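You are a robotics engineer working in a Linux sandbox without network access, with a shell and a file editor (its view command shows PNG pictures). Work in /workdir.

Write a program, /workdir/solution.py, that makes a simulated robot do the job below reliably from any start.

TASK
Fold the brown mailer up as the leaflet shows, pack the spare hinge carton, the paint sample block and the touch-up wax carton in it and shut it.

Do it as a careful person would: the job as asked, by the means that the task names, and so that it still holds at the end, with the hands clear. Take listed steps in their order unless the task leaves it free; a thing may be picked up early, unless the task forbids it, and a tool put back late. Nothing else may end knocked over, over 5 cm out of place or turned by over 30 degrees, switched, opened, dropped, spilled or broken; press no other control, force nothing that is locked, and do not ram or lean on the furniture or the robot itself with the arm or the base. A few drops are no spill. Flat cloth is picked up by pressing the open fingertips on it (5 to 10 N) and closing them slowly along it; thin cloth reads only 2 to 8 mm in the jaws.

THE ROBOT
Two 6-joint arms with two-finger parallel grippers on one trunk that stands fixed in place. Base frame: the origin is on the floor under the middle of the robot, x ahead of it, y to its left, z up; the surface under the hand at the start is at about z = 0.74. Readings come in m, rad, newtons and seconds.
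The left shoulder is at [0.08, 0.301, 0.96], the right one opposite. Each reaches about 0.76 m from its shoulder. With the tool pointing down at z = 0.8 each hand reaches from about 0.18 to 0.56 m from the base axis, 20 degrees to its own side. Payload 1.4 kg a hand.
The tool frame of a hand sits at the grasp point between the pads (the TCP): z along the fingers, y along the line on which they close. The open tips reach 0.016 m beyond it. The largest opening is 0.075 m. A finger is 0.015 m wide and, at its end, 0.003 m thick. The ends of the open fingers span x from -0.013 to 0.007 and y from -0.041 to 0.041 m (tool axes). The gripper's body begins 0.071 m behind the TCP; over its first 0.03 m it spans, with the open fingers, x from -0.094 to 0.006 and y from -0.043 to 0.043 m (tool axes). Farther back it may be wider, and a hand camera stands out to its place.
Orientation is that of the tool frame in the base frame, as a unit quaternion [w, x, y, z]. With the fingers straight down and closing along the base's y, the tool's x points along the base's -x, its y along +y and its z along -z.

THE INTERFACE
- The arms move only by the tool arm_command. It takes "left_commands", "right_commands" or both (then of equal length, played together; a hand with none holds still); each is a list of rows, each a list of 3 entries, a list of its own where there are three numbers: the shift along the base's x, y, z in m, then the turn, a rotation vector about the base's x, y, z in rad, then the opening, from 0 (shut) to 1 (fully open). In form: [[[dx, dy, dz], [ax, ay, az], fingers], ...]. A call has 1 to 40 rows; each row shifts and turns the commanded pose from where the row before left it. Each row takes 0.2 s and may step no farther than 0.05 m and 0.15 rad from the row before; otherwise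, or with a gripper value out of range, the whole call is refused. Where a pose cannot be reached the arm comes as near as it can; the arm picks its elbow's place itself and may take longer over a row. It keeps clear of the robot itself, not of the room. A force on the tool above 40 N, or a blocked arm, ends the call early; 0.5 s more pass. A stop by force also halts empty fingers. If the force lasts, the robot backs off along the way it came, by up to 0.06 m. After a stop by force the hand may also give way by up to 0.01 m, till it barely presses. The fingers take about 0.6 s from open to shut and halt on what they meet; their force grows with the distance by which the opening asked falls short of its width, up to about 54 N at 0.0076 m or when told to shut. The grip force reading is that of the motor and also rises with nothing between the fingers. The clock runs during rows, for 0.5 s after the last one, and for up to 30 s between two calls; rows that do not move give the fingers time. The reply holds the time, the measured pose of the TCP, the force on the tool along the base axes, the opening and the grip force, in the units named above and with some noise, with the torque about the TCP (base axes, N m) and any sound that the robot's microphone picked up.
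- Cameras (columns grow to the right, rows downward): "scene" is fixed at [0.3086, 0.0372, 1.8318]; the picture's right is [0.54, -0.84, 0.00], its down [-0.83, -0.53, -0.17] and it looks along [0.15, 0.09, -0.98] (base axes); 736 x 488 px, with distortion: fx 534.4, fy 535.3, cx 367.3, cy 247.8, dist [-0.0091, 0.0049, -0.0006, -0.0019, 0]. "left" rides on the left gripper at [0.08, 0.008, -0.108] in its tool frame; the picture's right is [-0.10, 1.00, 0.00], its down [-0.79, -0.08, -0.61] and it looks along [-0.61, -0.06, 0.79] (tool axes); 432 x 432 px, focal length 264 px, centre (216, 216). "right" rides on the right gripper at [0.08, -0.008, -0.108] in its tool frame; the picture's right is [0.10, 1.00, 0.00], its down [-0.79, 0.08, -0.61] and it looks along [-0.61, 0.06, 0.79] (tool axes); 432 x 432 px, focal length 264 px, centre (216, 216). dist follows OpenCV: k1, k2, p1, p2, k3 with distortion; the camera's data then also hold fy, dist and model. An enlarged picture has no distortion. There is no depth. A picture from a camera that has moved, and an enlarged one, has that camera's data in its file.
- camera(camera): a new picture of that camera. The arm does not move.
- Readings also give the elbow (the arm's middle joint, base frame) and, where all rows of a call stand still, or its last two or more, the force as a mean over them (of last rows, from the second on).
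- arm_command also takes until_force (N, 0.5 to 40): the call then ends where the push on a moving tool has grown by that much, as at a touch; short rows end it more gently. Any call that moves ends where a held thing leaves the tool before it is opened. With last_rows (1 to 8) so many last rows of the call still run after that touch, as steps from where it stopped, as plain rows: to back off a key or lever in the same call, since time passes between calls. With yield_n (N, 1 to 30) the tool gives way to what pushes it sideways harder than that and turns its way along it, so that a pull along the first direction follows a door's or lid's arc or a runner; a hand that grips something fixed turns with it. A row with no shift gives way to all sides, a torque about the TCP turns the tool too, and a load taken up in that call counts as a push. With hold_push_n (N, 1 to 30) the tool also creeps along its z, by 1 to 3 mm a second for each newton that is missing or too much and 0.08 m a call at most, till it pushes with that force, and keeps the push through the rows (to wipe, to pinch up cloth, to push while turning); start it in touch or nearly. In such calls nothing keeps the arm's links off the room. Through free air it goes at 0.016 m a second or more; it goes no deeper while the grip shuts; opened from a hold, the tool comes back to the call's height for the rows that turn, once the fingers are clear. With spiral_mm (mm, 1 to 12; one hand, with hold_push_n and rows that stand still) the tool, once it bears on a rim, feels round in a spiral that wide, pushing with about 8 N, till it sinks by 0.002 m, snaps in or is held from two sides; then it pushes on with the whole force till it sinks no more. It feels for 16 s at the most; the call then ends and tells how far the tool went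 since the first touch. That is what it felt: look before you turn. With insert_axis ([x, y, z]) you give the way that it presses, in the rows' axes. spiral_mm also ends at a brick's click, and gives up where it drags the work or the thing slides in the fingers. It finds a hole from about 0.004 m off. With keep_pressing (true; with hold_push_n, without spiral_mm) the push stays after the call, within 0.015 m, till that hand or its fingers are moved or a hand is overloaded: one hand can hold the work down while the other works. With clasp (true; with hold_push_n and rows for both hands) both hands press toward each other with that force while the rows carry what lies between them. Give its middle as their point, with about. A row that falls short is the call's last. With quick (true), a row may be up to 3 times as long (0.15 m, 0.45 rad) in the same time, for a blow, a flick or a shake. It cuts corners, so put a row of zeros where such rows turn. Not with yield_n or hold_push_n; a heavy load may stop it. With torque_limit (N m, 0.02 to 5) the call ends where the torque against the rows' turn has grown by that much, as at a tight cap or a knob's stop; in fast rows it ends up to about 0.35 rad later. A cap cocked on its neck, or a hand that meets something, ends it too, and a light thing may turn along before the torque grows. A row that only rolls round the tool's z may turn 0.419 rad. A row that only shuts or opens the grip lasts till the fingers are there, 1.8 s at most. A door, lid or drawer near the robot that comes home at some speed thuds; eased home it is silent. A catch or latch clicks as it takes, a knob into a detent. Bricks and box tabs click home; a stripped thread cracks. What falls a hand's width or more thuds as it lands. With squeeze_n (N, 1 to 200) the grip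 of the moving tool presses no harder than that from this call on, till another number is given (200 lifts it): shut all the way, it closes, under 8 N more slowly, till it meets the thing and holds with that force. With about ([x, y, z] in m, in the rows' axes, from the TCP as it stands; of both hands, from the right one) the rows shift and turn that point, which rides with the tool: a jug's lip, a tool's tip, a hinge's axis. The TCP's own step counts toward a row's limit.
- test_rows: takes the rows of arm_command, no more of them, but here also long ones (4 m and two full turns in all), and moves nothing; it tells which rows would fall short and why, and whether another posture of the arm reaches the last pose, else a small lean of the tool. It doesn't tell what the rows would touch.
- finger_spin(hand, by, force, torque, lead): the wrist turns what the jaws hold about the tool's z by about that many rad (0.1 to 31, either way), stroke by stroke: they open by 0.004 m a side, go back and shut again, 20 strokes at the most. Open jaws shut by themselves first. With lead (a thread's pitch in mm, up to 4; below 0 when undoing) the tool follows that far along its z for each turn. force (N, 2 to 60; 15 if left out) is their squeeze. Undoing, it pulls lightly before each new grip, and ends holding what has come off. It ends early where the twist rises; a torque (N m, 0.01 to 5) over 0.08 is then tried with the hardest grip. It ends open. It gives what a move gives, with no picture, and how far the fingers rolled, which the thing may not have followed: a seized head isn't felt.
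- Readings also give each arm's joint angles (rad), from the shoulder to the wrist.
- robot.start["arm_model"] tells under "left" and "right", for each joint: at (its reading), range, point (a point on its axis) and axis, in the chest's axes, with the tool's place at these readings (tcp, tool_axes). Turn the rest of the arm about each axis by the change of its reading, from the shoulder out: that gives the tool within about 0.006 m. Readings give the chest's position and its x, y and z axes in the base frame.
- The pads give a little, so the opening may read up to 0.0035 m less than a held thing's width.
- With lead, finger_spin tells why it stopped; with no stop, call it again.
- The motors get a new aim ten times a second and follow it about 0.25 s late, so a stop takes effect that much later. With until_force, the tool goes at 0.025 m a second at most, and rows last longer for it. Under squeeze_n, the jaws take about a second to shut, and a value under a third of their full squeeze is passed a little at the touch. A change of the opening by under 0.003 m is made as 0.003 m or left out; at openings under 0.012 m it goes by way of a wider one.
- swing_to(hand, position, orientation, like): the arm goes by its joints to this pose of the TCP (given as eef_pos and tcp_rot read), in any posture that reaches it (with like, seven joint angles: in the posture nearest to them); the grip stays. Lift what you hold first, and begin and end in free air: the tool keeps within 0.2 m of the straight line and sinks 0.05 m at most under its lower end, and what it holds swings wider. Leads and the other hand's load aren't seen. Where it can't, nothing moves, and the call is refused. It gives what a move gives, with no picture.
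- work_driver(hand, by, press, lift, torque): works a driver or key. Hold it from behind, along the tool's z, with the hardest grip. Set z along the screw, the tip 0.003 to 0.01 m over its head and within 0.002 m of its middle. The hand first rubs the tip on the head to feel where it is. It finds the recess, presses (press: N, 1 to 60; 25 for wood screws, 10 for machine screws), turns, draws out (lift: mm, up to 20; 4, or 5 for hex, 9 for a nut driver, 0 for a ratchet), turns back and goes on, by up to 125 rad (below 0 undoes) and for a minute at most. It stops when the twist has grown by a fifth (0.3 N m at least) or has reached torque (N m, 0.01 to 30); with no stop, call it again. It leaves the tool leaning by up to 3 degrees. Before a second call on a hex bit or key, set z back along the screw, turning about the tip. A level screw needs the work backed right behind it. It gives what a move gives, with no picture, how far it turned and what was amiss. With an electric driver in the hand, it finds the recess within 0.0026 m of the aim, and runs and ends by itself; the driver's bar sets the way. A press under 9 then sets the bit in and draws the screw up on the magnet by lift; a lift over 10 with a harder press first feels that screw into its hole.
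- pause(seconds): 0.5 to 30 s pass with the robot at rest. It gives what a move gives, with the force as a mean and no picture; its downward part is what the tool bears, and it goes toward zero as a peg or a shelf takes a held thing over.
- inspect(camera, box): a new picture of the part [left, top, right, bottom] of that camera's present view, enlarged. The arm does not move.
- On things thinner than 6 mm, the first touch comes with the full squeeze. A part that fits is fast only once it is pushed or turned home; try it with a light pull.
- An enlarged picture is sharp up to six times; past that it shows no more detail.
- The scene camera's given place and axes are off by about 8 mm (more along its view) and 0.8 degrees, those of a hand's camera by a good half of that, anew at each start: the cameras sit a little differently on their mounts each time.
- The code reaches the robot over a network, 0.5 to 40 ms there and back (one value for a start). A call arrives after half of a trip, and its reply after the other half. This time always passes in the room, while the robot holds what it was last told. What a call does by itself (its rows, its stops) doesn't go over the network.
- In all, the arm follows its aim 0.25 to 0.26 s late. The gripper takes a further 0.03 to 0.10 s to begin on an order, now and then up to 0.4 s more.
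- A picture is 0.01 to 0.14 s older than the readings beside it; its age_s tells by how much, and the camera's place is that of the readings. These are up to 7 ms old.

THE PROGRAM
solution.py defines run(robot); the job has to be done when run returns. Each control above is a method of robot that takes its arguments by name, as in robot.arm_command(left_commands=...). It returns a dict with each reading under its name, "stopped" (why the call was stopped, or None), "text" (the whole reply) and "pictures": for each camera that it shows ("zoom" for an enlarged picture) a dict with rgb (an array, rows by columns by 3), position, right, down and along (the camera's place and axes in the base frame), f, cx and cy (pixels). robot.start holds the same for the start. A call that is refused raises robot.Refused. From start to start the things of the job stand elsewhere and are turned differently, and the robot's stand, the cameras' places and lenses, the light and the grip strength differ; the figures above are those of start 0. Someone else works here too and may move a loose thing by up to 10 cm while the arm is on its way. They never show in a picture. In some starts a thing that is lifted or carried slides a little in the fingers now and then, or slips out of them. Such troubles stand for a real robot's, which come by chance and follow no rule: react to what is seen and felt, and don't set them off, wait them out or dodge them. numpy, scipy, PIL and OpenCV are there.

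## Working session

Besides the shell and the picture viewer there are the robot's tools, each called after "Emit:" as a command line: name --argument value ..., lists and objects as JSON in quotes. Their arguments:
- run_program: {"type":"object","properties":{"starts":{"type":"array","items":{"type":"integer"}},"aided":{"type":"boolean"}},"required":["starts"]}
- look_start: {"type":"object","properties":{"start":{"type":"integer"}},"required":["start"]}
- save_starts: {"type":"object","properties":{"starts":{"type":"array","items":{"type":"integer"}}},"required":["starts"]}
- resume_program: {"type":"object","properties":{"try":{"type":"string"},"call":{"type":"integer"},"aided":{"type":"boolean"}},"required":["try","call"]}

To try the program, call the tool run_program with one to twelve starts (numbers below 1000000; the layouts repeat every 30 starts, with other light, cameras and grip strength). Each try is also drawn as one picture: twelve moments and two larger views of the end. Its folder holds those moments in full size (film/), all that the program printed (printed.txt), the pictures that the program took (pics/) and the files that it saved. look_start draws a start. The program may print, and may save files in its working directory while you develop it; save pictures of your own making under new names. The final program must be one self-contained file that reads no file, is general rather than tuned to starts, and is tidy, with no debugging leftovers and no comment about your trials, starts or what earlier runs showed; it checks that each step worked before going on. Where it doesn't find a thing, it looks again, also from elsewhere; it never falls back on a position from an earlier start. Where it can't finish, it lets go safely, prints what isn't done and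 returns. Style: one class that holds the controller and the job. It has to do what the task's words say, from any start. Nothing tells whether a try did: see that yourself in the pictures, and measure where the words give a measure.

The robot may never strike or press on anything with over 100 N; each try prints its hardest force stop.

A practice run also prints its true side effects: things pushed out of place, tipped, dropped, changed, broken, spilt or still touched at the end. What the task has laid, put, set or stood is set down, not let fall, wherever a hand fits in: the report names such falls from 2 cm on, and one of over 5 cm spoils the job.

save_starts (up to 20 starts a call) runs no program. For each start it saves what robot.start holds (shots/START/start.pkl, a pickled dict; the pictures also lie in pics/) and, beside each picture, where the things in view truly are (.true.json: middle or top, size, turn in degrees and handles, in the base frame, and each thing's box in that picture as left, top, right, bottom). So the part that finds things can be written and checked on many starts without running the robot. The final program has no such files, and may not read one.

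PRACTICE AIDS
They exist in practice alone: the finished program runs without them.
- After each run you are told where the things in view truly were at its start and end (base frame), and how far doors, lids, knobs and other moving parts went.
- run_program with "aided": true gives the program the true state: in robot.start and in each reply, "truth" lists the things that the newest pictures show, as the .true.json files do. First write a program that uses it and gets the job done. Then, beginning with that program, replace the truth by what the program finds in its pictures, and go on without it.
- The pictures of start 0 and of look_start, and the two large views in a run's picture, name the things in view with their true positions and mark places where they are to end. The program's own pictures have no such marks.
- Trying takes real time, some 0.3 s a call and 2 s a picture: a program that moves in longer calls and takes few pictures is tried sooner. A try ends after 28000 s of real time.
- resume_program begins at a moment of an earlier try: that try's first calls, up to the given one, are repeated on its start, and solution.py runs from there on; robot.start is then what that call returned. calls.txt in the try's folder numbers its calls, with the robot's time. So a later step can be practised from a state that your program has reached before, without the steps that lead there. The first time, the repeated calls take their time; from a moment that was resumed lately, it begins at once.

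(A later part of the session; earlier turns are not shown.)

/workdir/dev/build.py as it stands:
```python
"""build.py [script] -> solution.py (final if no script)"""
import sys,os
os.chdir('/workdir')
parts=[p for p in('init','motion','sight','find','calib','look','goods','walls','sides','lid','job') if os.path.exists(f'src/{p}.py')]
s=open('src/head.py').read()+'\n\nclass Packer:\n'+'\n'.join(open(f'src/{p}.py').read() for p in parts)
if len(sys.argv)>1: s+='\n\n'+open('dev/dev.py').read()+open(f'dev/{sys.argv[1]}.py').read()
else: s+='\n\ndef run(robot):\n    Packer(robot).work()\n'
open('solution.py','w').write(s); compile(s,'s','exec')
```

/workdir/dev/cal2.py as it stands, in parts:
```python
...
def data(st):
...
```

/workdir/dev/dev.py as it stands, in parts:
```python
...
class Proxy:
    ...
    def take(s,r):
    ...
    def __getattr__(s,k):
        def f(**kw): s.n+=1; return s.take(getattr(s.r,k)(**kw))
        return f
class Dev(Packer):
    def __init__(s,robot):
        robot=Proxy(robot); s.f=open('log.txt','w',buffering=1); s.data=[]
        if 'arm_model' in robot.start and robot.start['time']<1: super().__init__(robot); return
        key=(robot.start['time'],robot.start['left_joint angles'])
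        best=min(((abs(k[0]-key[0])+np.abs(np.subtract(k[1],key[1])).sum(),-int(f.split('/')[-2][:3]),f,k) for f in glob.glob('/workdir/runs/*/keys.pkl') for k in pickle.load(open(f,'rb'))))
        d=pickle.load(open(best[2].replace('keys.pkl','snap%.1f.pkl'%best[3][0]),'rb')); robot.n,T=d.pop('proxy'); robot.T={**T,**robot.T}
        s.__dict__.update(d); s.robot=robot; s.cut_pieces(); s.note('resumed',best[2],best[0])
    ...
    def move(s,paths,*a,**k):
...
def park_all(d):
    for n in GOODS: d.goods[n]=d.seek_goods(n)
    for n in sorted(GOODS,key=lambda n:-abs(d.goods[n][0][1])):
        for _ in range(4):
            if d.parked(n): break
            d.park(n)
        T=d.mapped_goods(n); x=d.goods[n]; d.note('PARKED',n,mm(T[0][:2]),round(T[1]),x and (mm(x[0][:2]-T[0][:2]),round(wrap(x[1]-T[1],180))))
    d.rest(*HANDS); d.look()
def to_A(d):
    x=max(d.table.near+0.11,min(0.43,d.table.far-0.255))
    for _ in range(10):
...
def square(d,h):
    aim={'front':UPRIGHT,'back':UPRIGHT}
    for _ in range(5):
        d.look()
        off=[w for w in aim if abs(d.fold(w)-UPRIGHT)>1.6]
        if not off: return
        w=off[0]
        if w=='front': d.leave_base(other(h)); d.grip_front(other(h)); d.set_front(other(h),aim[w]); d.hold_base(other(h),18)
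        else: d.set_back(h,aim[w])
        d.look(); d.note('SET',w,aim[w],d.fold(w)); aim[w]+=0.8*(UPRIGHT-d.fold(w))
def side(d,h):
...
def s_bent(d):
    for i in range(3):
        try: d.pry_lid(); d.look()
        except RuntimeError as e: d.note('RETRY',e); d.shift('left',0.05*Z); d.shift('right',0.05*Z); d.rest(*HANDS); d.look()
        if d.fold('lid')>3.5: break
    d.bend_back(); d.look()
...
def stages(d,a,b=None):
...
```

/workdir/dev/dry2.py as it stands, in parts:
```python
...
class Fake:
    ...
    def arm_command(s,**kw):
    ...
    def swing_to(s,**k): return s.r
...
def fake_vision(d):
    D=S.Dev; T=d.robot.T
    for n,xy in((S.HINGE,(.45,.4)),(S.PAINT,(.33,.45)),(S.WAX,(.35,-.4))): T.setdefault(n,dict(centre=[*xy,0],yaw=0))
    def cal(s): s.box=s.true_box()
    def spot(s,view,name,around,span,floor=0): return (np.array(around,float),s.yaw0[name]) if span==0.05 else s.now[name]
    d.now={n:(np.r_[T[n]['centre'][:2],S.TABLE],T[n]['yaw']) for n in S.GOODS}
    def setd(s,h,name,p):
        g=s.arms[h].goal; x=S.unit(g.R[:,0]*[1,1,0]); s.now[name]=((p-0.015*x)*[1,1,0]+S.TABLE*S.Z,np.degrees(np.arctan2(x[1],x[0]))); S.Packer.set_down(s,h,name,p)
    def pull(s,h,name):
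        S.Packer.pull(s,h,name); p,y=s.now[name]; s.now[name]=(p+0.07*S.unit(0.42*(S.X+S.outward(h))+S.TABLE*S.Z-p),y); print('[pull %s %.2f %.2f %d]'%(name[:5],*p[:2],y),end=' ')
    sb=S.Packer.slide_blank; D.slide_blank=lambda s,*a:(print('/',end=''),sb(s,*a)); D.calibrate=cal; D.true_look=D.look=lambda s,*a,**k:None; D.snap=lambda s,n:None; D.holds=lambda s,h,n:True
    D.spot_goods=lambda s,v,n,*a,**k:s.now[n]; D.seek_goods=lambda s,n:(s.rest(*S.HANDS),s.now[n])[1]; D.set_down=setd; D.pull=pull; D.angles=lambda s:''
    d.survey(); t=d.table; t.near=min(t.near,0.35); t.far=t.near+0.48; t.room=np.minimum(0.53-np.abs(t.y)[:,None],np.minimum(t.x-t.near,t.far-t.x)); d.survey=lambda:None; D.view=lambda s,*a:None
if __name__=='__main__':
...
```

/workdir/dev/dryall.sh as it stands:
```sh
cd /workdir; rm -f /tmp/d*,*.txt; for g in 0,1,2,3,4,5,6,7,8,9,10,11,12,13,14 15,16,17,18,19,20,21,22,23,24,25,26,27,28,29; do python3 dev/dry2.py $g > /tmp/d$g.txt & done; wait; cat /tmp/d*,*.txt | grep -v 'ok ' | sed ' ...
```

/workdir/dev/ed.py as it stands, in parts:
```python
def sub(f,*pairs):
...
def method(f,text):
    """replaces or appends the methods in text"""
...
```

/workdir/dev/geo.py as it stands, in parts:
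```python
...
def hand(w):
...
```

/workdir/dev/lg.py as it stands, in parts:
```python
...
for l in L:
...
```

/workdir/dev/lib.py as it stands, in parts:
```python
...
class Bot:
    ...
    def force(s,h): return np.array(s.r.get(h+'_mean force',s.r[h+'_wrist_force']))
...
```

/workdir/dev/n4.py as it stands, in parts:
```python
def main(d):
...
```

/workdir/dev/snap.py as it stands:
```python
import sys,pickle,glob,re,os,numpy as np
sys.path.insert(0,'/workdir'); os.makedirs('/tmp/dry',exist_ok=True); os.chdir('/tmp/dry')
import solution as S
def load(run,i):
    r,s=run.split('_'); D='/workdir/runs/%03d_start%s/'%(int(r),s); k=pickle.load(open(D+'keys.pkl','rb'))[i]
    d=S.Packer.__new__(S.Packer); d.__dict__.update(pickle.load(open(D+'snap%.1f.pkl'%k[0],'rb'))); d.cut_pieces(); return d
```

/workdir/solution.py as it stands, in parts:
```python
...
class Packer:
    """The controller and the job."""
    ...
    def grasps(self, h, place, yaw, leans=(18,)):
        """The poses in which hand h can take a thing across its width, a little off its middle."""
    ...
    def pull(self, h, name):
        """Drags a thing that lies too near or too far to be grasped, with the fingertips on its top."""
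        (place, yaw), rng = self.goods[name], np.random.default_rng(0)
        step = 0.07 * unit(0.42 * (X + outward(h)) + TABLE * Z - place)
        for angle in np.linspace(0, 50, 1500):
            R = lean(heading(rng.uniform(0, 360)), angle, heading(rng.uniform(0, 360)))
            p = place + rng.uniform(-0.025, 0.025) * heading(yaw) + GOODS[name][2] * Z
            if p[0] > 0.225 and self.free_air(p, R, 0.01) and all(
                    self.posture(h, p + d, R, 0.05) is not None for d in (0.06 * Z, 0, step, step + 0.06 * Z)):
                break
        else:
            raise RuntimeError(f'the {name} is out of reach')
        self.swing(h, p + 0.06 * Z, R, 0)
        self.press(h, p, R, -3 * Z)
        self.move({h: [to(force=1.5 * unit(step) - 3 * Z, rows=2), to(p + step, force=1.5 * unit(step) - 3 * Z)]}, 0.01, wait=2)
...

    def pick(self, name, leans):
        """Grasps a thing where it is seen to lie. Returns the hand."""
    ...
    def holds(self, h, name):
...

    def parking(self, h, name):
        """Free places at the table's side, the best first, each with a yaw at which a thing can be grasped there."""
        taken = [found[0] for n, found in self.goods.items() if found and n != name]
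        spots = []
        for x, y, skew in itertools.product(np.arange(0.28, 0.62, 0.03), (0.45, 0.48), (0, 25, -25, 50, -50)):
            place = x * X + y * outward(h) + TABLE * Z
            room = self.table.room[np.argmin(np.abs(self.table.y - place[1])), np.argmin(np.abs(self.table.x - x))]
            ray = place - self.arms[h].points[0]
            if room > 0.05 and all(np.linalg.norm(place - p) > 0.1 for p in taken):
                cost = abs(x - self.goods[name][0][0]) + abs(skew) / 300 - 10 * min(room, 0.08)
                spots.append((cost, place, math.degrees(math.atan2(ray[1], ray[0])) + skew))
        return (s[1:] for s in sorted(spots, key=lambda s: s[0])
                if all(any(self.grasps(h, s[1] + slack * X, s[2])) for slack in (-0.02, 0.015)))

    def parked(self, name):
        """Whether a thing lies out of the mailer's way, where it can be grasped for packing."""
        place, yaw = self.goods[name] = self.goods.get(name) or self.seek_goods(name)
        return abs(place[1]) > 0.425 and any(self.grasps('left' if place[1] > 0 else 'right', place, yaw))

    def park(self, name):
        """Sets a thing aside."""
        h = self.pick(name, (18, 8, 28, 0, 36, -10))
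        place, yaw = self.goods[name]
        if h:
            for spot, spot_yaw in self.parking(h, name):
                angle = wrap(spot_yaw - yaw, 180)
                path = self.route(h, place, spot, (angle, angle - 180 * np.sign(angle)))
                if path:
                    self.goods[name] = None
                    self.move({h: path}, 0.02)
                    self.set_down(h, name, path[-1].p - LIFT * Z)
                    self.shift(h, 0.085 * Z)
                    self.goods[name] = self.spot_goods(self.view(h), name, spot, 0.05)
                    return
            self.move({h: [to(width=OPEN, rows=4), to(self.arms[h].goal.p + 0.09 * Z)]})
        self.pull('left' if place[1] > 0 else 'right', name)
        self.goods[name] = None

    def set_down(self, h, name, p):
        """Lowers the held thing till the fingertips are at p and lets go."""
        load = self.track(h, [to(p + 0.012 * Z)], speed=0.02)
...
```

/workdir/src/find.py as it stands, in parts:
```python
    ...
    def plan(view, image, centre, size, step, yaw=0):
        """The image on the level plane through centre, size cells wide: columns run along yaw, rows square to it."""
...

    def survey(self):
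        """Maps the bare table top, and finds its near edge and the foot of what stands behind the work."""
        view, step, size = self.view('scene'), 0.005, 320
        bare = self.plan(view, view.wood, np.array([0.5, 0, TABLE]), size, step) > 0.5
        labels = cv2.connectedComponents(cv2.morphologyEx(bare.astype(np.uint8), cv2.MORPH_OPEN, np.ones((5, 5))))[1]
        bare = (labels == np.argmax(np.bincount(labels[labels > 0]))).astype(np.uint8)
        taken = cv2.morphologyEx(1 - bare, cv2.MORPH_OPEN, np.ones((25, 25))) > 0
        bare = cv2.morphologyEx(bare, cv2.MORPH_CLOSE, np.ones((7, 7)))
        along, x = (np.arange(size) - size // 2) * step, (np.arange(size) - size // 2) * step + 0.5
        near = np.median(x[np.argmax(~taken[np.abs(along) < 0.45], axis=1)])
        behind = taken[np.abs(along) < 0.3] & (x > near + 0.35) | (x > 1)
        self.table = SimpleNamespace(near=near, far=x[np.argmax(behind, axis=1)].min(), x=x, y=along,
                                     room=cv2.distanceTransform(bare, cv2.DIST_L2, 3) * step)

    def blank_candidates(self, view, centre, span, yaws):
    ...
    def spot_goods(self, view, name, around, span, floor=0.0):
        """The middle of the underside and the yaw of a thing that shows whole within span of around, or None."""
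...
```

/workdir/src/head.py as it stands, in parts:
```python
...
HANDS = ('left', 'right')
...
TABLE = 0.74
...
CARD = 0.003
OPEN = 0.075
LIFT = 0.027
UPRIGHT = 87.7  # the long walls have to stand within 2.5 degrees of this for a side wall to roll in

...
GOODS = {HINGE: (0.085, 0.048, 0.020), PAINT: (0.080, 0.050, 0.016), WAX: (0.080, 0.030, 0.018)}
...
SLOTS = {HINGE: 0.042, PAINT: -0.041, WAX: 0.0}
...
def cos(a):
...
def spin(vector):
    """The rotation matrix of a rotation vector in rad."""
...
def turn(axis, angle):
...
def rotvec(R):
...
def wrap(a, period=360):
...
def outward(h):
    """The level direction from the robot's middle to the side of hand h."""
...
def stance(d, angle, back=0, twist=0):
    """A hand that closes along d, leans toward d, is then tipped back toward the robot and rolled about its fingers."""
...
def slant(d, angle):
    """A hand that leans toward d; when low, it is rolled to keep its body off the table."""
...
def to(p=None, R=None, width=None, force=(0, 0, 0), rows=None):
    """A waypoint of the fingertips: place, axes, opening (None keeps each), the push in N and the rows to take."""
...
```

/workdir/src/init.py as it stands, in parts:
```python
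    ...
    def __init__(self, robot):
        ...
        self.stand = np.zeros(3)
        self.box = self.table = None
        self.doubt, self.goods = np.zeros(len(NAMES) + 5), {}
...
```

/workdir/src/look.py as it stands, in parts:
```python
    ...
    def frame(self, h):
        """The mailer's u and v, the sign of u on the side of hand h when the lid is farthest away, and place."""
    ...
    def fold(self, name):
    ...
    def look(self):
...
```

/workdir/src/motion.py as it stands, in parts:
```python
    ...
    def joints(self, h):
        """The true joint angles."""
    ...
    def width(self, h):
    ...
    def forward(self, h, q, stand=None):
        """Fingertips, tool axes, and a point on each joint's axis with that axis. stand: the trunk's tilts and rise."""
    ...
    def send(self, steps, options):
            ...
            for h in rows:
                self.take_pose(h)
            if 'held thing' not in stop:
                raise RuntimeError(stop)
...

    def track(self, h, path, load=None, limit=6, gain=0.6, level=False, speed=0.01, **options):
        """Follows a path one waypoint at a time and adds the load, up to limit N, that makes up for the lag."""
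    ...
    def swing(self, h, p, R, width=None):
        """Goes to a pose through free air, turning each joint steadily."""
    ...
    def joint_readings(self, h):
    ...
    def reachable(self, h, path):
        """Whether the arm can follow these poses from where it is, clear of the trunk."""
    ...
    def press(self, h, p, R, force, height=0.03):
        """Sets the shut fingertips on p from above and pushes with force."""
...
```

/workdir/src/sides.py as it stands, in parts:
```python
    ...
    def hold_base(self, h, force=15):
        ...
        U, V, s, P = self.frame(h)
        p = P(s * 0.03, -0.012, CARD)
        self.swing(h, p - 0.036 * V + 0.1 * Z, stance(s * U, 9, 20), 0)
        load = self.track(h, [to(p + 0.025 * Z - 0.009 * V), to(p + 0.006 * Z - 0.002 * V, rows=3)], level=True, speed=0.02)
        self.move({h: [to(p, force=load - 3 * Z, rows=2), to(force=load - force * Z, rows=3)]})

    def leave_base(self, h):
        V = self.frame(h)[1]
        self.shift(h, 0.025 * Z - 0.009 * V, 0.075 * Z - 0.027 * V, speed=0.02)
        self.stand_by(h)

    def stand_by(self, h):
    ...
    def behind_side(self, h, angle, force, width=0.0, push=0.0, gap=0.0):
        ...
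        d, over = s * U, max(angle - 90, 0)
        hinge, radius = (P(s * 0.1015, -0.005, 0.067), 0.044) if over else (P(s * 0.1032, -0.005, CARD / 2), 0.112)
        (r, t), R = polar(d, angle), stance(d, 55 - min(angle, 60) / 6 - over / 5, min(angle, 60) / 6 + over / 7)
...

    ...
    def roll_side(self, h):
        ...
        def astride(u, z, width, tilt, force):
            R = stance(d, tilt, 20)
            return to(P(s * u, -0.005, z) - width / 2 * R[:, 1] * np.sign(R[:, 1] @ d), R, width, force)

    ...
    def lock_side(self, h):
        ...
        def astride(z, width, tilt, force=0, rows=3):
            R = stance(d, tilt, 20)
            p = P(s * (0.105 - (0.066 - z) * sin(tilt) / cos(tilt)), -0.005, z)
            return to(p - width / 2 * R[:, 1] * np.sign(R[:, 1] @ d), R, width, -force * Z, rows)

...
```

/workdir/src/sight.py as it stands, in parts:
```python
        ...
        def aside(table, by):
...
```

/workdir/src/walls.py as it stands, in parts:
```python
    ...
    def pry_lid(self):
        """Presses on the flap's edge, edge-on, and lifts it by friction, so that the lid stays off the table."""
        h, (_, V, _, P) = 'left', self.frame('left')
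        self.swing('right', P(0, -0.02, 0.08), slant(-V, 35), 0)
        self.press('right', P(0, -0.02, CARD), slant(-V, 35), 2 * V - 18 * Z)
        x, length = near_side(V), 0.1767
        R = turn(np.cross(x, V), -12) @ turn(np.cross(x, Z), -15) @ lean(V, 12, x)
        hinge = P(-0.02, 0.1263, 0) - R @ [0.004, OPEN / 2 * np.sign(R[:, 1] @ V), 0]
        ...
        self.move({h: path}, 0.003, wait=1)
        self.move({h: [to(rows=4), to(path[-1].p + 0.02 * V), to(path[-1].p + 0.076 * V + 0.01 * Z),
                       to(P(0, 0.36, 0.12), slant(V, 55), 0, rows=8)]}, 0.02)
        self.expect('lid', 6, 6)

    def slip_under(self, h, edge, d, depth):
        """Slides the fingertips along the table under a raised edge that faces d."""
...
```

View /tmp/a.png

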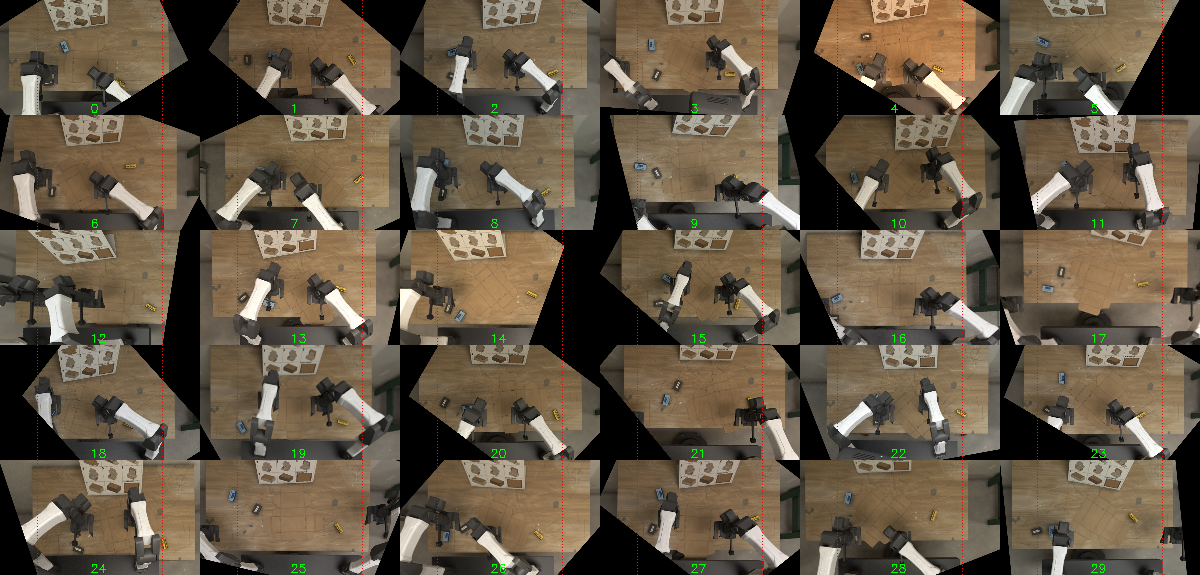

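```bash
cd /workdir; cat > /tmp/e.py <<'EOF'
import sys; sys.path.insert(0,'dev')
from ed import *
method('find','''
    def survey(self):
        """Finds the table's near edge and the foot of what stands behind the work."""
        view, step, size = self.view('scene'), 0.005, 320
        bare = self.plan(view, view.wood, np.array([0.5, 0, TABLE]), size, step) > 0.5
        labels = cv2.connectedComponents(cv2.morphologyEx(bare.astype(np.uint8), cv2.MORPH_OPEN, np.ones((5, 5))))[1]
        taken = (labels != np.argmax(np.bincount(labels[labels > 0]))).astype(np.uint8)
        taken = cv2.morphologyEx(taken, cv2.MORPH_OPEN, np.ones((25, 25))) > 0
        y = (np.arange(size) - size // 2) * step
        x = y + 0.5
        near = np.median(x[np.argmax(~taken[np.abs(y) < 0.45], axis=1)])
        behind = taken[np.abs(y) < 0.3] & (x > near + 0.35) | (x > 1)
        self.table = SimpleNamespace(near=near, far=x[np.argmax(behind, axis=1)].min())
''')
method('goods','''
    def parking(self, h, name):
        """Free places at the table's side, the best first, each with a yaw at which a thing can be grasped there."""
        taken = [found[0] for n, found in self.goods.items() if found and n != name]
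        spots = []
        for x, skew in itertools.product(np.arange(max(0.28, self.table.near + 0.05), 0.62, 0.02), (0, 25, -25, 50, -50)):
            place = x * X + 0.45 * outward(h) + TABLE * Z
            ray = place - self.arms[h].points[0]
            if all(np.linalg.norm(place - p) > 0.1 for p in taken):
                cost = abs(x - np.clip(self.goods[name][0][0], 0.34, 0.52)) + abs(skew) / 300
                spots.append((cost, place, math.degrees(math.atan2(ray[1], ray[0])) + skew))
        return (s[1:] for s in sorted(spots, key=lambda s: s[0])
                if all(any(self.grasps(h, s[1] + slack * X, s[2])) for slack in (-0.02, 0.015)))

    def route(self, h, name, spot, angles):
        """Poses that carry the held thing low over the table to spot, turned by one of the angles, or None."""
        grip, place = self.arms[h].goal, self.goods[name][0]
        others = [found[0] for n, found in self.goods.items() if found and n != name]
        for angle, bow in itertools.product(angles, (0, 0.08)):
            ks = np.linspace(0, 1, 9)
            line = [place + k * (spot - place) + bow * min(1, 5 * k, 2 - 2 * k) * X for k in ks]
            height = 0.028 if any(np.linalg.norm(p - q) < 0.1 for p in line for q in others) else 0.016
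            path = [to(p + turn(Z, k * angle) @ (grip.p - place) + height * Z, turn(Z, k * angle) @ grip.R) for k, p in zip(ks, line)]
            if self.reachable(h, path + [to(path[-1].p + 0.07 * Z, path[-1].R)]):
                return path
        return None

    def bring(self, h, name, path, speed=0.02):
        self.goods[name] = None
        self.move({h: path}, speed)
        if not self.holds(h, name):
            raise RuntimeError(f'the {name} slipped out')

    def park(self, name):
        """Sets a thing aside."""
        h = self.pick(name, (18, 8, 28, 0, 36, -10))
        place, yaw = self.goods[name]
        if h:
            for spot, spot_yaw in self.parking(h, name):
                angle = wrap(spot_yaw - yaw, 180)
                path = self.route(h, name, spot, (angle, angle - 180 * np.sign(angle)))
                if path:
                    self.bring(h, name, path)
                    self.set_down(h, name, np.r_[path[-1].p[:2], TABLE + 0.006])
                    self.shift(h, 0.08 * Z)
                    self.goods[name] = self.spot_goods(self.view(h), name, spot, 0.05)
                    return
            self.move({h: [to(width=OPEN, rows=4), to(self.arms[h].goal.p + 0.09 * Z)]})
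        self.pull('left' if place[1] > 0 else 'right', name)

    def pack(self, name):
        """Lays a thing into the mailer, lengthwise from front to back."""
        h = self.pick(name, (18,))
        if h is None:
            return self.park(name)
        (_, V, s, P), x = self.frame(h), self.arms[h].goal.R[:, 0]
        angle = wrap(self.box[3] - 90 - math.degrees(math.atan2(x[1], x[0])))
        path = self.route(h, name, P(s * 0.18, -0.02, 0), (angle, angle - 360 * np.sign(angle)))
        if path is None:
            raise RuntimeError(f'there is no way to the mailer for the {name}')
        p = P(SLOTS[name], -0.012, CARD + 0.006)
        self.bring(h, name, path)
        self.bring(h, name, [to(P(s * 0.17, -0.035, 0.092)), to(p + 0.083 * Z - 0.015 * V)], 0.03)
        self.set_down(h, name, p, 0.07)
        self.shift(h, 0.03 * Z, 0.07 * Z - 0.02 * V, speed=0.02)
        self.goods[name] = self.spot_goods(self.view(h), name, P(SLOTS[name], 0, 0), 0.05, CARD)
        self.stand_by(h)

    def set_down(self, h, name, p, height=0.012):
        """Lowers the held thing from that height till the fingertips are at p, and lets go."""
        load = self.track(h, [to(p + z * Z) for z in sorted({height, 0.012}, reverse=True)], speed=0.02)
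        self.move({h: [to(p, force=load - Z), to(width=GOODS[name][1] + 0.009, force=load - Z, rows=4)]}, 0.008, wait=1)
''')
sub('goods',"""        (place, yaw), rng = self.goods[name], np.random.default_rng(0)
""","""        (place, yaw), rng = self.goods.pop(name), self.rng
""")
sub('init',"self.box = self.table = None","self.box, self.table, self.rng = None, None, np.random.default_rng(0)",
"""            self.take_pose(h)""","""            self.take_pose(h)
            self.arms[h].sent = self.measured(h)""")
sub('head',"LIFT = 0.027\n","","UPRIGHT = 87.7","UPRIGHT = 87.5")
method('motion','''
    def measured(self, h):
        return np.array(self.reading[h + '_eef_pos']), Rotation.from_quat(np.roll(self.reading[h + '_tcp_rot'], -1)).as_matrix()

    def take_pose(self, h):
        """Plans on from where the arm is."""
        arm = self.arms[h]
        arm.pull = self.joint_readings(h)
        arm.q = self.joints(h)
        arm.goal = to(*self.forward(h, arm.q)[:2], self.width(h))

    def send(self, steps, options):
        """Plays a list of commanded poses. Raises if the robot stops short of them."""
        while steps:
            rows, reached = {h: [] for h in steps[0]}, []
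            for i, step in enumerate(steps):
                legs = {h: (p - self.arms[h].sent[0], rotvec(R @ self.arms[h].sent[1].T)) for h, (p, R, _) in step.items()}
                count = math.ceil(max(max(np.linalg.norm(d) / 0.049, np.linalg.norm(r) / 0.149, 0.5) for d, r in legs.values()))
                if len(reached) + count > 40:
                    break
                reached += [i] * count
                for h, leg in legs.items():
                    shift, roll = np.round(np.array(leg) / count, 4)
                    rows[h] += [[shift.tolist(), roll.tolist(), float(np.clip(step[h][2] / OPEN, 0, 1))]] * count
                    p, R = self.arms[h].sent
                    self.arms[h].sent = p + count * shift, spin(count * roll) @ R
            self.reading = self.robot.arm_command(**{h + '_commands': r for h, r in rows.items()}, **options)
            self.clicks += self.reading.get('heard', '').count('click')
            stop = self.reading['stopped'] or next((v for k, v in self.reading.items() if 'out of reach' in k), None)
            if not stop:
                steps = steps[reached[-1] + 1:]
                continue
            still = {h: (*self.arms[h].sent, self.arms[h].goal.width) for h in HANDS if h not in rows}
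            for h in HANDS if self.reading['stopped'] else rows:
                self.arms[h].sent = self.measured(h)
            if 'held thing' not in stop:
                raise RuntimeError(stop)
            row = min(int(re.search(r'row (\\d+)', stop)[1]), len(reached))
            steps = [{**still, **step} for step in steps[reached[row - 1]:]]

    def anchor(self, h):
        """Makes the commanded pose known again, by naming it outright."""
        self.take_pose(h)
        p, R = self.arms[h].sent = self.measured(h)
        self.reading = self.robot.swing_to(hand=h, position=p.tolist(), like=self.reading[h + '_joint angles'],
                                           orientation=np.roll(Rotation.from_matrix(R).as_quat(), 1).tolist())
''')
method('walls','''
    def hold_blank(self):
        """Holds the flat base down with the right hand."""
        _, V, _, P = self.frame('right')
        self.swing('right', P(0, -0.02, 0.08), slant(-V, 35), 0)
        self.press('right', P(0, -0.02, CARD), slant(-V, 35), 2 * V - 18 * Z)
''')
sub('walls',"""        self.swing('right', P(0, -0.02, 0.08), slant(-V, 35), 0)
        self.press('right', P(0, -0.02, CARD), slant(-V, 35), 2 * V - 18 * Z)
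        x, length""","""        self.hold_blank()
        x, length""","""to(path[-1].p + 0.076 * V + 0.01 * Z),
                       to(P(0, 0.36, 0.12), slant(V, 55), 0, rows=8)]}, 0.02)
""","""to(path[-1].p + 0.076 * V + 0.01 * Z)]}, 0.02)
        self.swing(h, P(0, 0.36, 0.12), slant(V, 55), 0)
""","""        h, (_, V, _, P) = 'left', self.frame('left')
        self.slip_under(h, P(0, 0.303, 0), V, 0.013)""","""        h, (_, V, _, P) = 'left', self.frame('left')
        if self.arms['right'].goal.force[2] > -1:
            self.hold_blank()
            self.swing(h, P(0, 0.36, 0.12), slant(V, 55), 0)
        self.slip_under(h, P(0, 0.303, 0), V, 0.013)""")
sub('sides',"p = P(s * 0.03, -0.012, CARD)","p = P(s * 0.042, -0.012, CARD)","stance(s * U, 9, 20), 0)","stance(s * U, 14, 20), 0)",
"to(p + 0.025 * Z - 0.009 * V)","to(p + 0.025 * Z - 0.009 * V + 0.004 * s * U)","p - 0.036 * V + 0.1 * Z,","p - 0.036 * V + 0.1 * Z + 0.012 * s * U,",
"""        V = self.frame(h)[1]
        self.shift(h, 0.025 * Z - 0.009 * V, 0.075 * Z - 0.027 * V, speed=0.02)""","""        U, V, s, _ = self.frame(h)
        self.shift(h, 0.025 * Z - 0.009 * V + 0.004 * s * U, 0.075 * Z - 0.027 * V + 0.02 * s * U, speed=0.02)""",
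"-0.005, 0.067)","-0.012, 0.067)","-0.005, CARD / 2)","-0.012, CARD / 2)","P(s * u, -0.005, z)","P(s * u, -0.012, z)","cos(tilt)), -0.005, z)","cos(tilt)), -0.012, z)")
sub('dev/dev.py',"aim={'front':UPRIGHT,'back':UPRIGHT}","aim={'front':UPRIGHT,'back':UPRIGHT+1}","abs(d.fold(w)-UPRIGHT)>1.6","abs(d.fold(w)-UPRIGHT)>1.9",
"""    for _ in range(5):
        d.look()
""","""    d.look()
    for _ in range(5):
""","aim[w]+=0.8*(UPRIGHT-d.fold(w))","aim[w]+=0.6*(UPRIGHT-d.fold(w))",
"""def f(**kw): s.n+=1; return s.take(getattr(s.r,k)(**kw))""","""def f(**kw):
            s.n+=1; r=s.take(getattr(s.r,k)(**kw))
            if r.get('stopped'): print('#%d STOP'%s.n,r['stopped'][:140],r['left_joint angles'],r['right_joint angles'],file=s.f)
            return r""","s.data=[]\n","s.data=[]; robot.f=s.f; s.rng=np.random.default_rng(0)\n",
"d.shift('left',0.05*Z); d.shift('right',0.05*Z)","d.take_pose('left'); d.shift('left',0.05*Z); d.shift('right',0.05*Z)")
sub('dev/dry2.py',"; t.room=np.minimum(0.53-np.abs(t.y)[:,None],np.minimum(t.x-t.near,t.far-t.x))","","def setd(s,h,name,p):","def setd(s,h,name,p,*a):","S.Packer.set_down(s,h,name,p)","S.Packer.set_down(s,h,name,p,*a)")
EOF
python3 /tmp/e.py; python3 dev/build.py n4; sh dev/dryall.sh; cat > dev/r.sh <<'EOF'
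# r.sh FROM [TO]: build a dev script that runs these stages
cd /workdir; echo "def main(d): stages(d,'$1',${2:+'$2'}${2:-None} if 0 else None)" > /dev/null
if [ -n "$2" ]; then echo "def main(d): stages(d,'$1','$2')" > dev/r.py; else echo "def main(d): stages(d,'$1')" > dev/r.py; fi; python3 dev/build.py r
EOF
sh dev/r.sh side1
```

```text
30
```

Emit:
resume_program --try "119_start1" --call 338 --aided true

```text
start 1: the program ran to its end; ended at 1120 s after 301 calls; force stops 0; side effects: none; picture: runs/120_start1/film.png
truly, at the start (base frame, m): brown mailer middle [0.417, 0.004, 0.741], turned -174.0 degrees; spare hinge carton middle [0.493, 0.23, 0.75], turned 79.0 degrees; brown mailer inside top [0.418, 0.0, 0.743], turned -174.0 degrees; paint sample block middle [0.459, 0.442, 0.748], turned -178.0 degrees; touch-up wax carton middle [0.458, -0.389, 0.749], turned -147.0 degrees; brown mailer right front ear middle [0.281, 0.083, 0.741], turned to -0.0 degrees (shut 90.0, open 0.0); brown mailer front wall middle [0.407, 0.098, 0.741], turned to 0.0 degrees (shut 90.0, open 0.0); brown mailer right back ear middle [0.3, -0.101, 0.741], turned to 0.0 degrees (shut 90.0, open 0.0); brown mailer right wall top middle [0.246, -0.014, 0.741], turned to -0.0 degrees (shut 90.0, open 0.0); brown mailer right outer wall middle [0.282, -0.01, 0.741], turned to -0.0 degrees (shut 90.0, open 0.0); brown mailer right inner wall middle [0.211, -0.018, 0.741], turned to -0.0 degrees (shut 90.0, open 0.0); brown mailer right lid wing middle [0.322, -0.194, 0.741], turned to 0.0 degrees (shut 90.0, open 0.0); brown mailer back wall middle [0.427, -0.089, 0.741], turned to -0.0 degrees (shut 90.0, open 0.0); brown mailer left front ear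 middle [0.534, 0.11, 0.741], turned to -0.0 degrees (shut 90.0, open 0.0); brown mailer lid middle [0.437, -0.181, 0.741], turned to -0.0 degrees (shut 90.0, open 0.0); brown mailer left outer wall middle [0.553, 0.019, 0.741], turned to 0.0 degrees (shut 90.0, open 0.0)
truly, at the end (base frame, m): brown mailer middle [0.408, -0.003, 0.741], turned -88.0 degrees; brown mailer left wall top middle [0.403, 0.097, 0.806], turned to 92.9 degrees (shut 90.0, open 0.0); brown mailer right wall top middle [0.412, -0.104, 0.806], turned to 93.0 degrees (shut 90.0, open 0.0); brown mailer left outer wall middle [0.403, 0.1, 0.774], turned to 89.6 degrees (shut 90.0, open 0.0); brown mailer left inner wall middle [0.404, 0.093, 0.774], turned to 86.5 degrees (shut 90.0, open 0.0); brown mailer left lid wing middle [0.404, 0.087, 0.78], turned to 93.9 degrees (shut 90.0, open 0.0); brown mailer right outer wall middle [0.412, -0.107, 0.774], turned to 89.6 degrees (shut 90.0, open 0.0); brown mailer right inner wall middle [0.412, -0.1, 0.774], turned to 86.4 degrees (shut 90.0, open 0.0); brown mailer right lid wing middle [0.412, -0.094, 0.78], turned to 92.6 degrees (shut 90.0, open 0.0); brown mailer lid middle [0.408, -0.003, 0.804], turned to 91.0 degrees (shut 90.0, open 0.0); brown mailer front wall middle [0.346, -0.006, 0.774], turned to 89.2 degrees (shut 90.0, open 0.0); brown mailer tuck flap middle [0.349, -0.006, 0.773], turned to 88.6 degrees (shut 90.0, open 0.0); brown mailer back wall middle [0.468, -0.001, 0.774], turned to 91.2 degrees (shut 90.0, open 0.0)
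truly, parts that move: brown mailer right front ear turns from 90 (shut) to 0 (open) degrees: -0 at the start, -20.7 to 172 on the way, 89.5 at the end; brown mailer front wall turns from 90 (shut) to 0 (open) degrees: 0 at the start, 0 to 148.9 on the way, 89.2 at the end; brown mailer right back ear turns from 90 (shut) to 0 (open) degrees: 0 at the start, -55.4 to 157.1 on the way, 89.6 at the end; brown mailer right wall top turns from 90 (shut) to 0 (open) degrees: -0 at the start, -0 to 99.3 on the way, 93 at the end; brown mailer right outer wall turns from 90 (shut) to 0 (open) degrees: -0 at the start, -0 to 90.4 on the way, 89.6 at the end; brown mailer right inner wall turns from 90 (shut) to 0 (open) degrees: -0 at the start, -0 to 111.8 on the way, 86.4 at the end; brown mailer right lid wing turns from 90 (shut) to 0 (open) degrees: 0 at the start, -2.5 to 172 on the way, 92.6 at the end; brown mailer back wall turns from 90 (shut) to 0 (open) degrees: -0 at the start, -0 to 155.3 on the way, 91.2 at the end
side1 FW=88? BW=88? L=1? FE-=91 BE-=93 FE+=90 BE+=90? O+=90 T+=93 I+=86 @411,2/-86
side2 FW=89? BW=89? FE-=90 BE-=90? O-=90 T-=93 I-=86 FE+=90 BE+=90 O+=90 T+=93 I+=86 @407,-4/-88
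shut FW=89? BW=91? L=91? TF=89? FE-=90 BE-=90 W-=94 O-=90 T-=93 I-=86 FE+=90 BE+=90? W+=93 O+=90 T+=93 I+=86 @408,-3/-88
```

```bash
cd /workdir; python3 dev/lg.py 120_1 'ROLL' 'SNAP side2' 'swing|rest|track|stand_by|shift|slip_under|LOOK' | cut -c1-130; python3 dev/lg.py 120_1 'SNAP side2' '' 'swing|rest|track|stand_by|shift|LOOK' | cut -c1-130
```

```text
== 120_1
#362 ROLL 87.8 86.2 
#363 roll_side r e[-5 -1 -3] w30  
#364 roll_side r e[-3 3 -2] F[0 2 -1] w50  O+=87 T+=4 I+=3
#365 roll_side r e[-6 4 -1] F[0 1 -4] w70  T+=63 I+=14
#366 roll_side r e[0 2 -1] F[0 2 -5] w42  O+=90 T+=99 I+=24
#367 roll_side r e[-1 2 -4] F[0 2 -6] w35  I+=46
#370 lock_side r e[-2 12 4] F[0 0 -2] w36  BE+=90 I+=61 @412,8/-90
#371 STOP stopped in row 3 (right hand): the held thing left the tool; the commanded pose is now the measured one [-0.159, 0.059, 
#372 STOP stopped in row 3 (right hand): the held thing left the tool; the commanded pose is now the measured one [-0.157, 0.07, 0
#373 lock_side r e[3 1 1] w8  T+=68 I+=112 @412,5/-88
#374 lock_side r e[4 3 1] F[0 0 -8] w9  T+=71 I+=109 @411,5/-88
#375 lock_side r e[3 3 -1] F[0 0 -14] w10 click, click T+=81 I+=99
#376 lock_side r e[-5 1 -11] F[0 0 -22] w9  BW=88 @407,3/-88
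#377 lock_side r e[5 1 2] w30  
#382 seat_side r e[-5 -4 -5]  
#385 seat_side r e[-4 1 -1] F[0 0 -20]  T+=94 I+=86 @410,2/-87
#386 seat_side r e[5 2 4]  @411,2/-86
#391 SNAP side1 
#393 grip_front r e[0 -1 -1] w3  @409,2/-86
#394 raise_side r e[-1 -3 -3] w3  @411,1/-85 t1
#397 set_front r e[-4 -8 -1] F[0 0 -4] w3  O-=4 T-=2 I-=2 @405,-5/-86
#398 set_front r e[5 0 1] w35  @405,-6/-86 L=0
#402 hold_base r e[2 4 4] F[0 0 -18]  @406,-7/-86
#403 raise_side l e[3 -4 4] F[0 -2 0]  O-=82 T-=7 I-=6
#404 raise_side l e[1 1 -2]  O-=38 T-=1 I-=1
#409 ROLL 88.6 88.2 
#410 roll_side l e[-4 2 -1] w30  
#411 roll_side l e[0 -2 -1] F[0 -2 -1] w50  O-=88 T-=4 I-=3
#412 roll_side l e[-4 -2 -5] F[0 -1 -4] w70  O-=85 T-=71 I-=13
#413 roll_side l e[-1 -1 -2] F[0 -2 -5] w41  O-=90 T-=100 I-=27
#414 roll_side l e[-2 -1 -5] F[0 -2 -6] w36  BE-=92 I-=46
#417 lock_side l e[-1 -10 3] F[0 0 -2] w37  T-=97 I-=63 @409,-9/-85
#418 STOP stopped in row 5 (left hand): the held thing left the tool; the commanded pose is now the measured one [0.696, 0.637, 0.
#419 lock_side l e[-1 1 -1] w9 click, click BE-=90 T-=78 I-=102 @406,-7/-86
#420 lock_side l e[0 -2 -1] F[0 0 -8] w9  
#421 lock_side l e[0 -3 -1] F[0 0 -14] w9  
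#422 lock_side l e[-7 -2 -11] F[0 0 -22] w9  T-=80 I-=100 @404,-5/-86
#423 lock_side l e[4 -3 2] w30  @404,-4/-86
#428 seat_side l e[-3 4 -7]  @404,-4/-87
#431 seat_side l e[-7 -3 -1] F[0 0 -20]  T-=94 I-=86 @406,-4/-88
#432 seat_side l e[2 -3 4]  @407,-4/-88
#437 SNAP side2 
== 120_1
#437 SNAP side2 
#442 pick l e[2 1 -1] w47  
#443 bring l e[-2 2 -3] w47  
#444 bring l e[2 -3 -2] w47  
#447 set_down l e[1 -3 0] F[0 0 -1] w57  
#453 PACKED spare hinge carton [42 2] 0 None 
#458 pick l e[0 2 -2] w50  
#459 bring l e[-1 0 -1] w50  
#460 bring l e[1 -1 -2] w50  
#463 set_down l e[0 -2 -2] w59  
#469 PACKED paint sample block [-38 1] -1 [2 -1] 
#470 spread r e[2 7 0]  
#472 spread r e[4 1 0] w38  @408,-6/-88
#478 pick r e[1 -1 -2] F[1 0 0] w29  
#479 bring r e[-1 1 -3] w29  
#480 bring r e[2 3 1] w29  
#483 set_down r e[0 2 -2] F[1 0 -1] w39  
#489 PACKED touch-up wax carton [-3 -1] 1 None 
#490 SNAP packed 
#493 hold_front r e[2 2 -1] F[0 0 -12] w3  @407,-6/-88
#498 crease_wing l e[-1 1 -2] w2  
#505 crease_wing l e[4 -4 6] w38  W-=49
#524 flatten_wing l e[2 1 -1] w7  W-=172
#525 flatten_wing l e[2 -1 0] w60  W-=94
#531 leave_front r e[7 3 4] w35  
#535 hold_front l e[4 -3 4] F[0 0 -11] w3  @408,-6/-88
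#540 crease_wing r e[-1 -1 -2] w2  
#547 crease_wing r e[6 2 6] w38  W+=48 @409,-6/-88
#566 flatten_wing r e[1 -1 -2] w7  W+=172
#567 flatten_wing r e[3 -1 1] w59  W+=93
#573 SNAP wings 
#577 crease_flap r e[-4 2 -5] F[0 0 1] w2  L=-3 TF=31
#589 crease_flap r e[2 3 2] F[1 0 0] w2  L=-18 TF=82
#590 crease_flap r e[4 3 8] w3  FW=91 BW=91 L=-9 TF=67
#591 crease_flap r e[1 0 4] w38  L=-21 TF=80
#596 SNAP flap 
#609 leave_front l e[6 -6 5] w35  L=24 TF=137 @413,-6/-90
#625 press_lid l e[-1 5 -4] F[0 0 -2]  L=70 TF=130 @414,-6/-90
#626 press_lid r e[9 6 6] w32  TF=104 @415,-9/-89
#628 press_lid l e[1 2 -5] F[-1 0 -3]  L=77 TF=100 @414,-8/-89
#629 press_lid l e[-4 7 -15] F[-1 0 -6]  FW=89 L=91 TF=89 @408,-3/-88
#630 press_lid l e[0 7 -7] F[0 0 -8]  
#631 press_lid l e[1 6 -3] F[0 0 -12]  
#632 press_lid l e[-1 5 -3] F[0 0 -20]  
#634 press_lid l e[4 2 -2]  
#639 SNAP shut 
```

View /workdir/runs/120_start1/film.png

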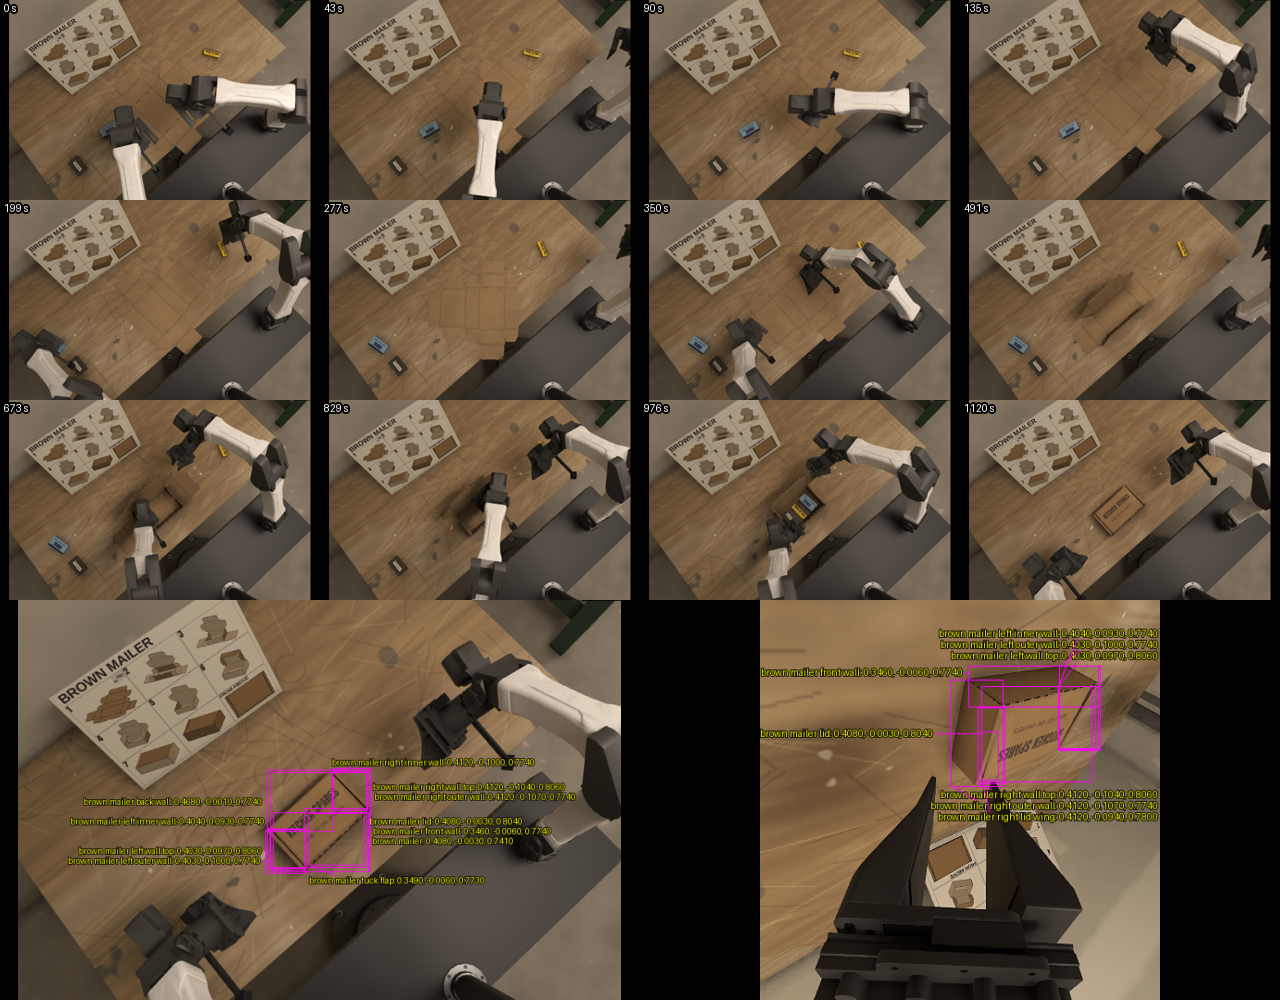

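```bash
cd /workdir; ls runs/120_start1/pics | wc -l; ls runs/120_start1/pics | sed -n '1,24p' | tr '\n' ' '; cat runs/120_start1/pics/$(ls runs/120_start1/pics | grep zoom.json | head -1) | tr -d ' \n' | cut -c1-400; echo; python3 - <<'EOF'
import pickle,glob
for f in sorted(glob.glob('/workdir/runs/1[12]*/data.pkl')):
    try: D=pickle.load(open(f,'rb'))
    except Exception as e: print(f,e); continue
    if D and isinstance(D[0],dict) and 'views' in D[0]: print(f.split('/')[-2],len(D),[v['n'] for v in D[0]['views']],end='; ')
EOF
du -sh runs; df -h /workdir | tail -1
```

```text
126
400_zoom.json 400_zoom.png 401_left.json 401_left.png 402_right.json 402_right.png 407_zoom.json 407_zoom.png 408_left.json 408_left.png 409_right.json 409_right.png 427_zoom.json 427_zoom.png 428_left.json 428_left.png 429_right.json 429_right.png 436_zoom.json 436_zoom.png 437_left.json 437_left.png 438_right.json 438_right.png {"position":[0.2685,0.0872,1.8113],"right":[-0.6518,-0.7584,0.0],"down":[-0.742,0.6377,-0.2067],"along":[0.1568,-0.1347,-0.9784],"f":914.0,"cx":392.6,"cy":229.5,"age_s":0.039}

117_start11 10 [162, 163, 164]; 117_start4 8 [149, 150, 151]; 118_start13 13 [131, 132, 133]; 118_start17 11 [129, 130, 131]; 118_start2 6 [133, 134, 135]; 118_start26 9 [131, 132, 133]; 118_start4 17 [160, 161, 162]; 118_start6 13 [119, 120, 121]; 119_start1 22 [122, 123, 124]; 119_start20 25 [109, 110, 111]; 119_start5 6 [159, 160, 161]; 120_start1 19 [354, 355, 356]; 1.7G	runs
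/dev/vda        252G  3.2G   78G   4% /
```

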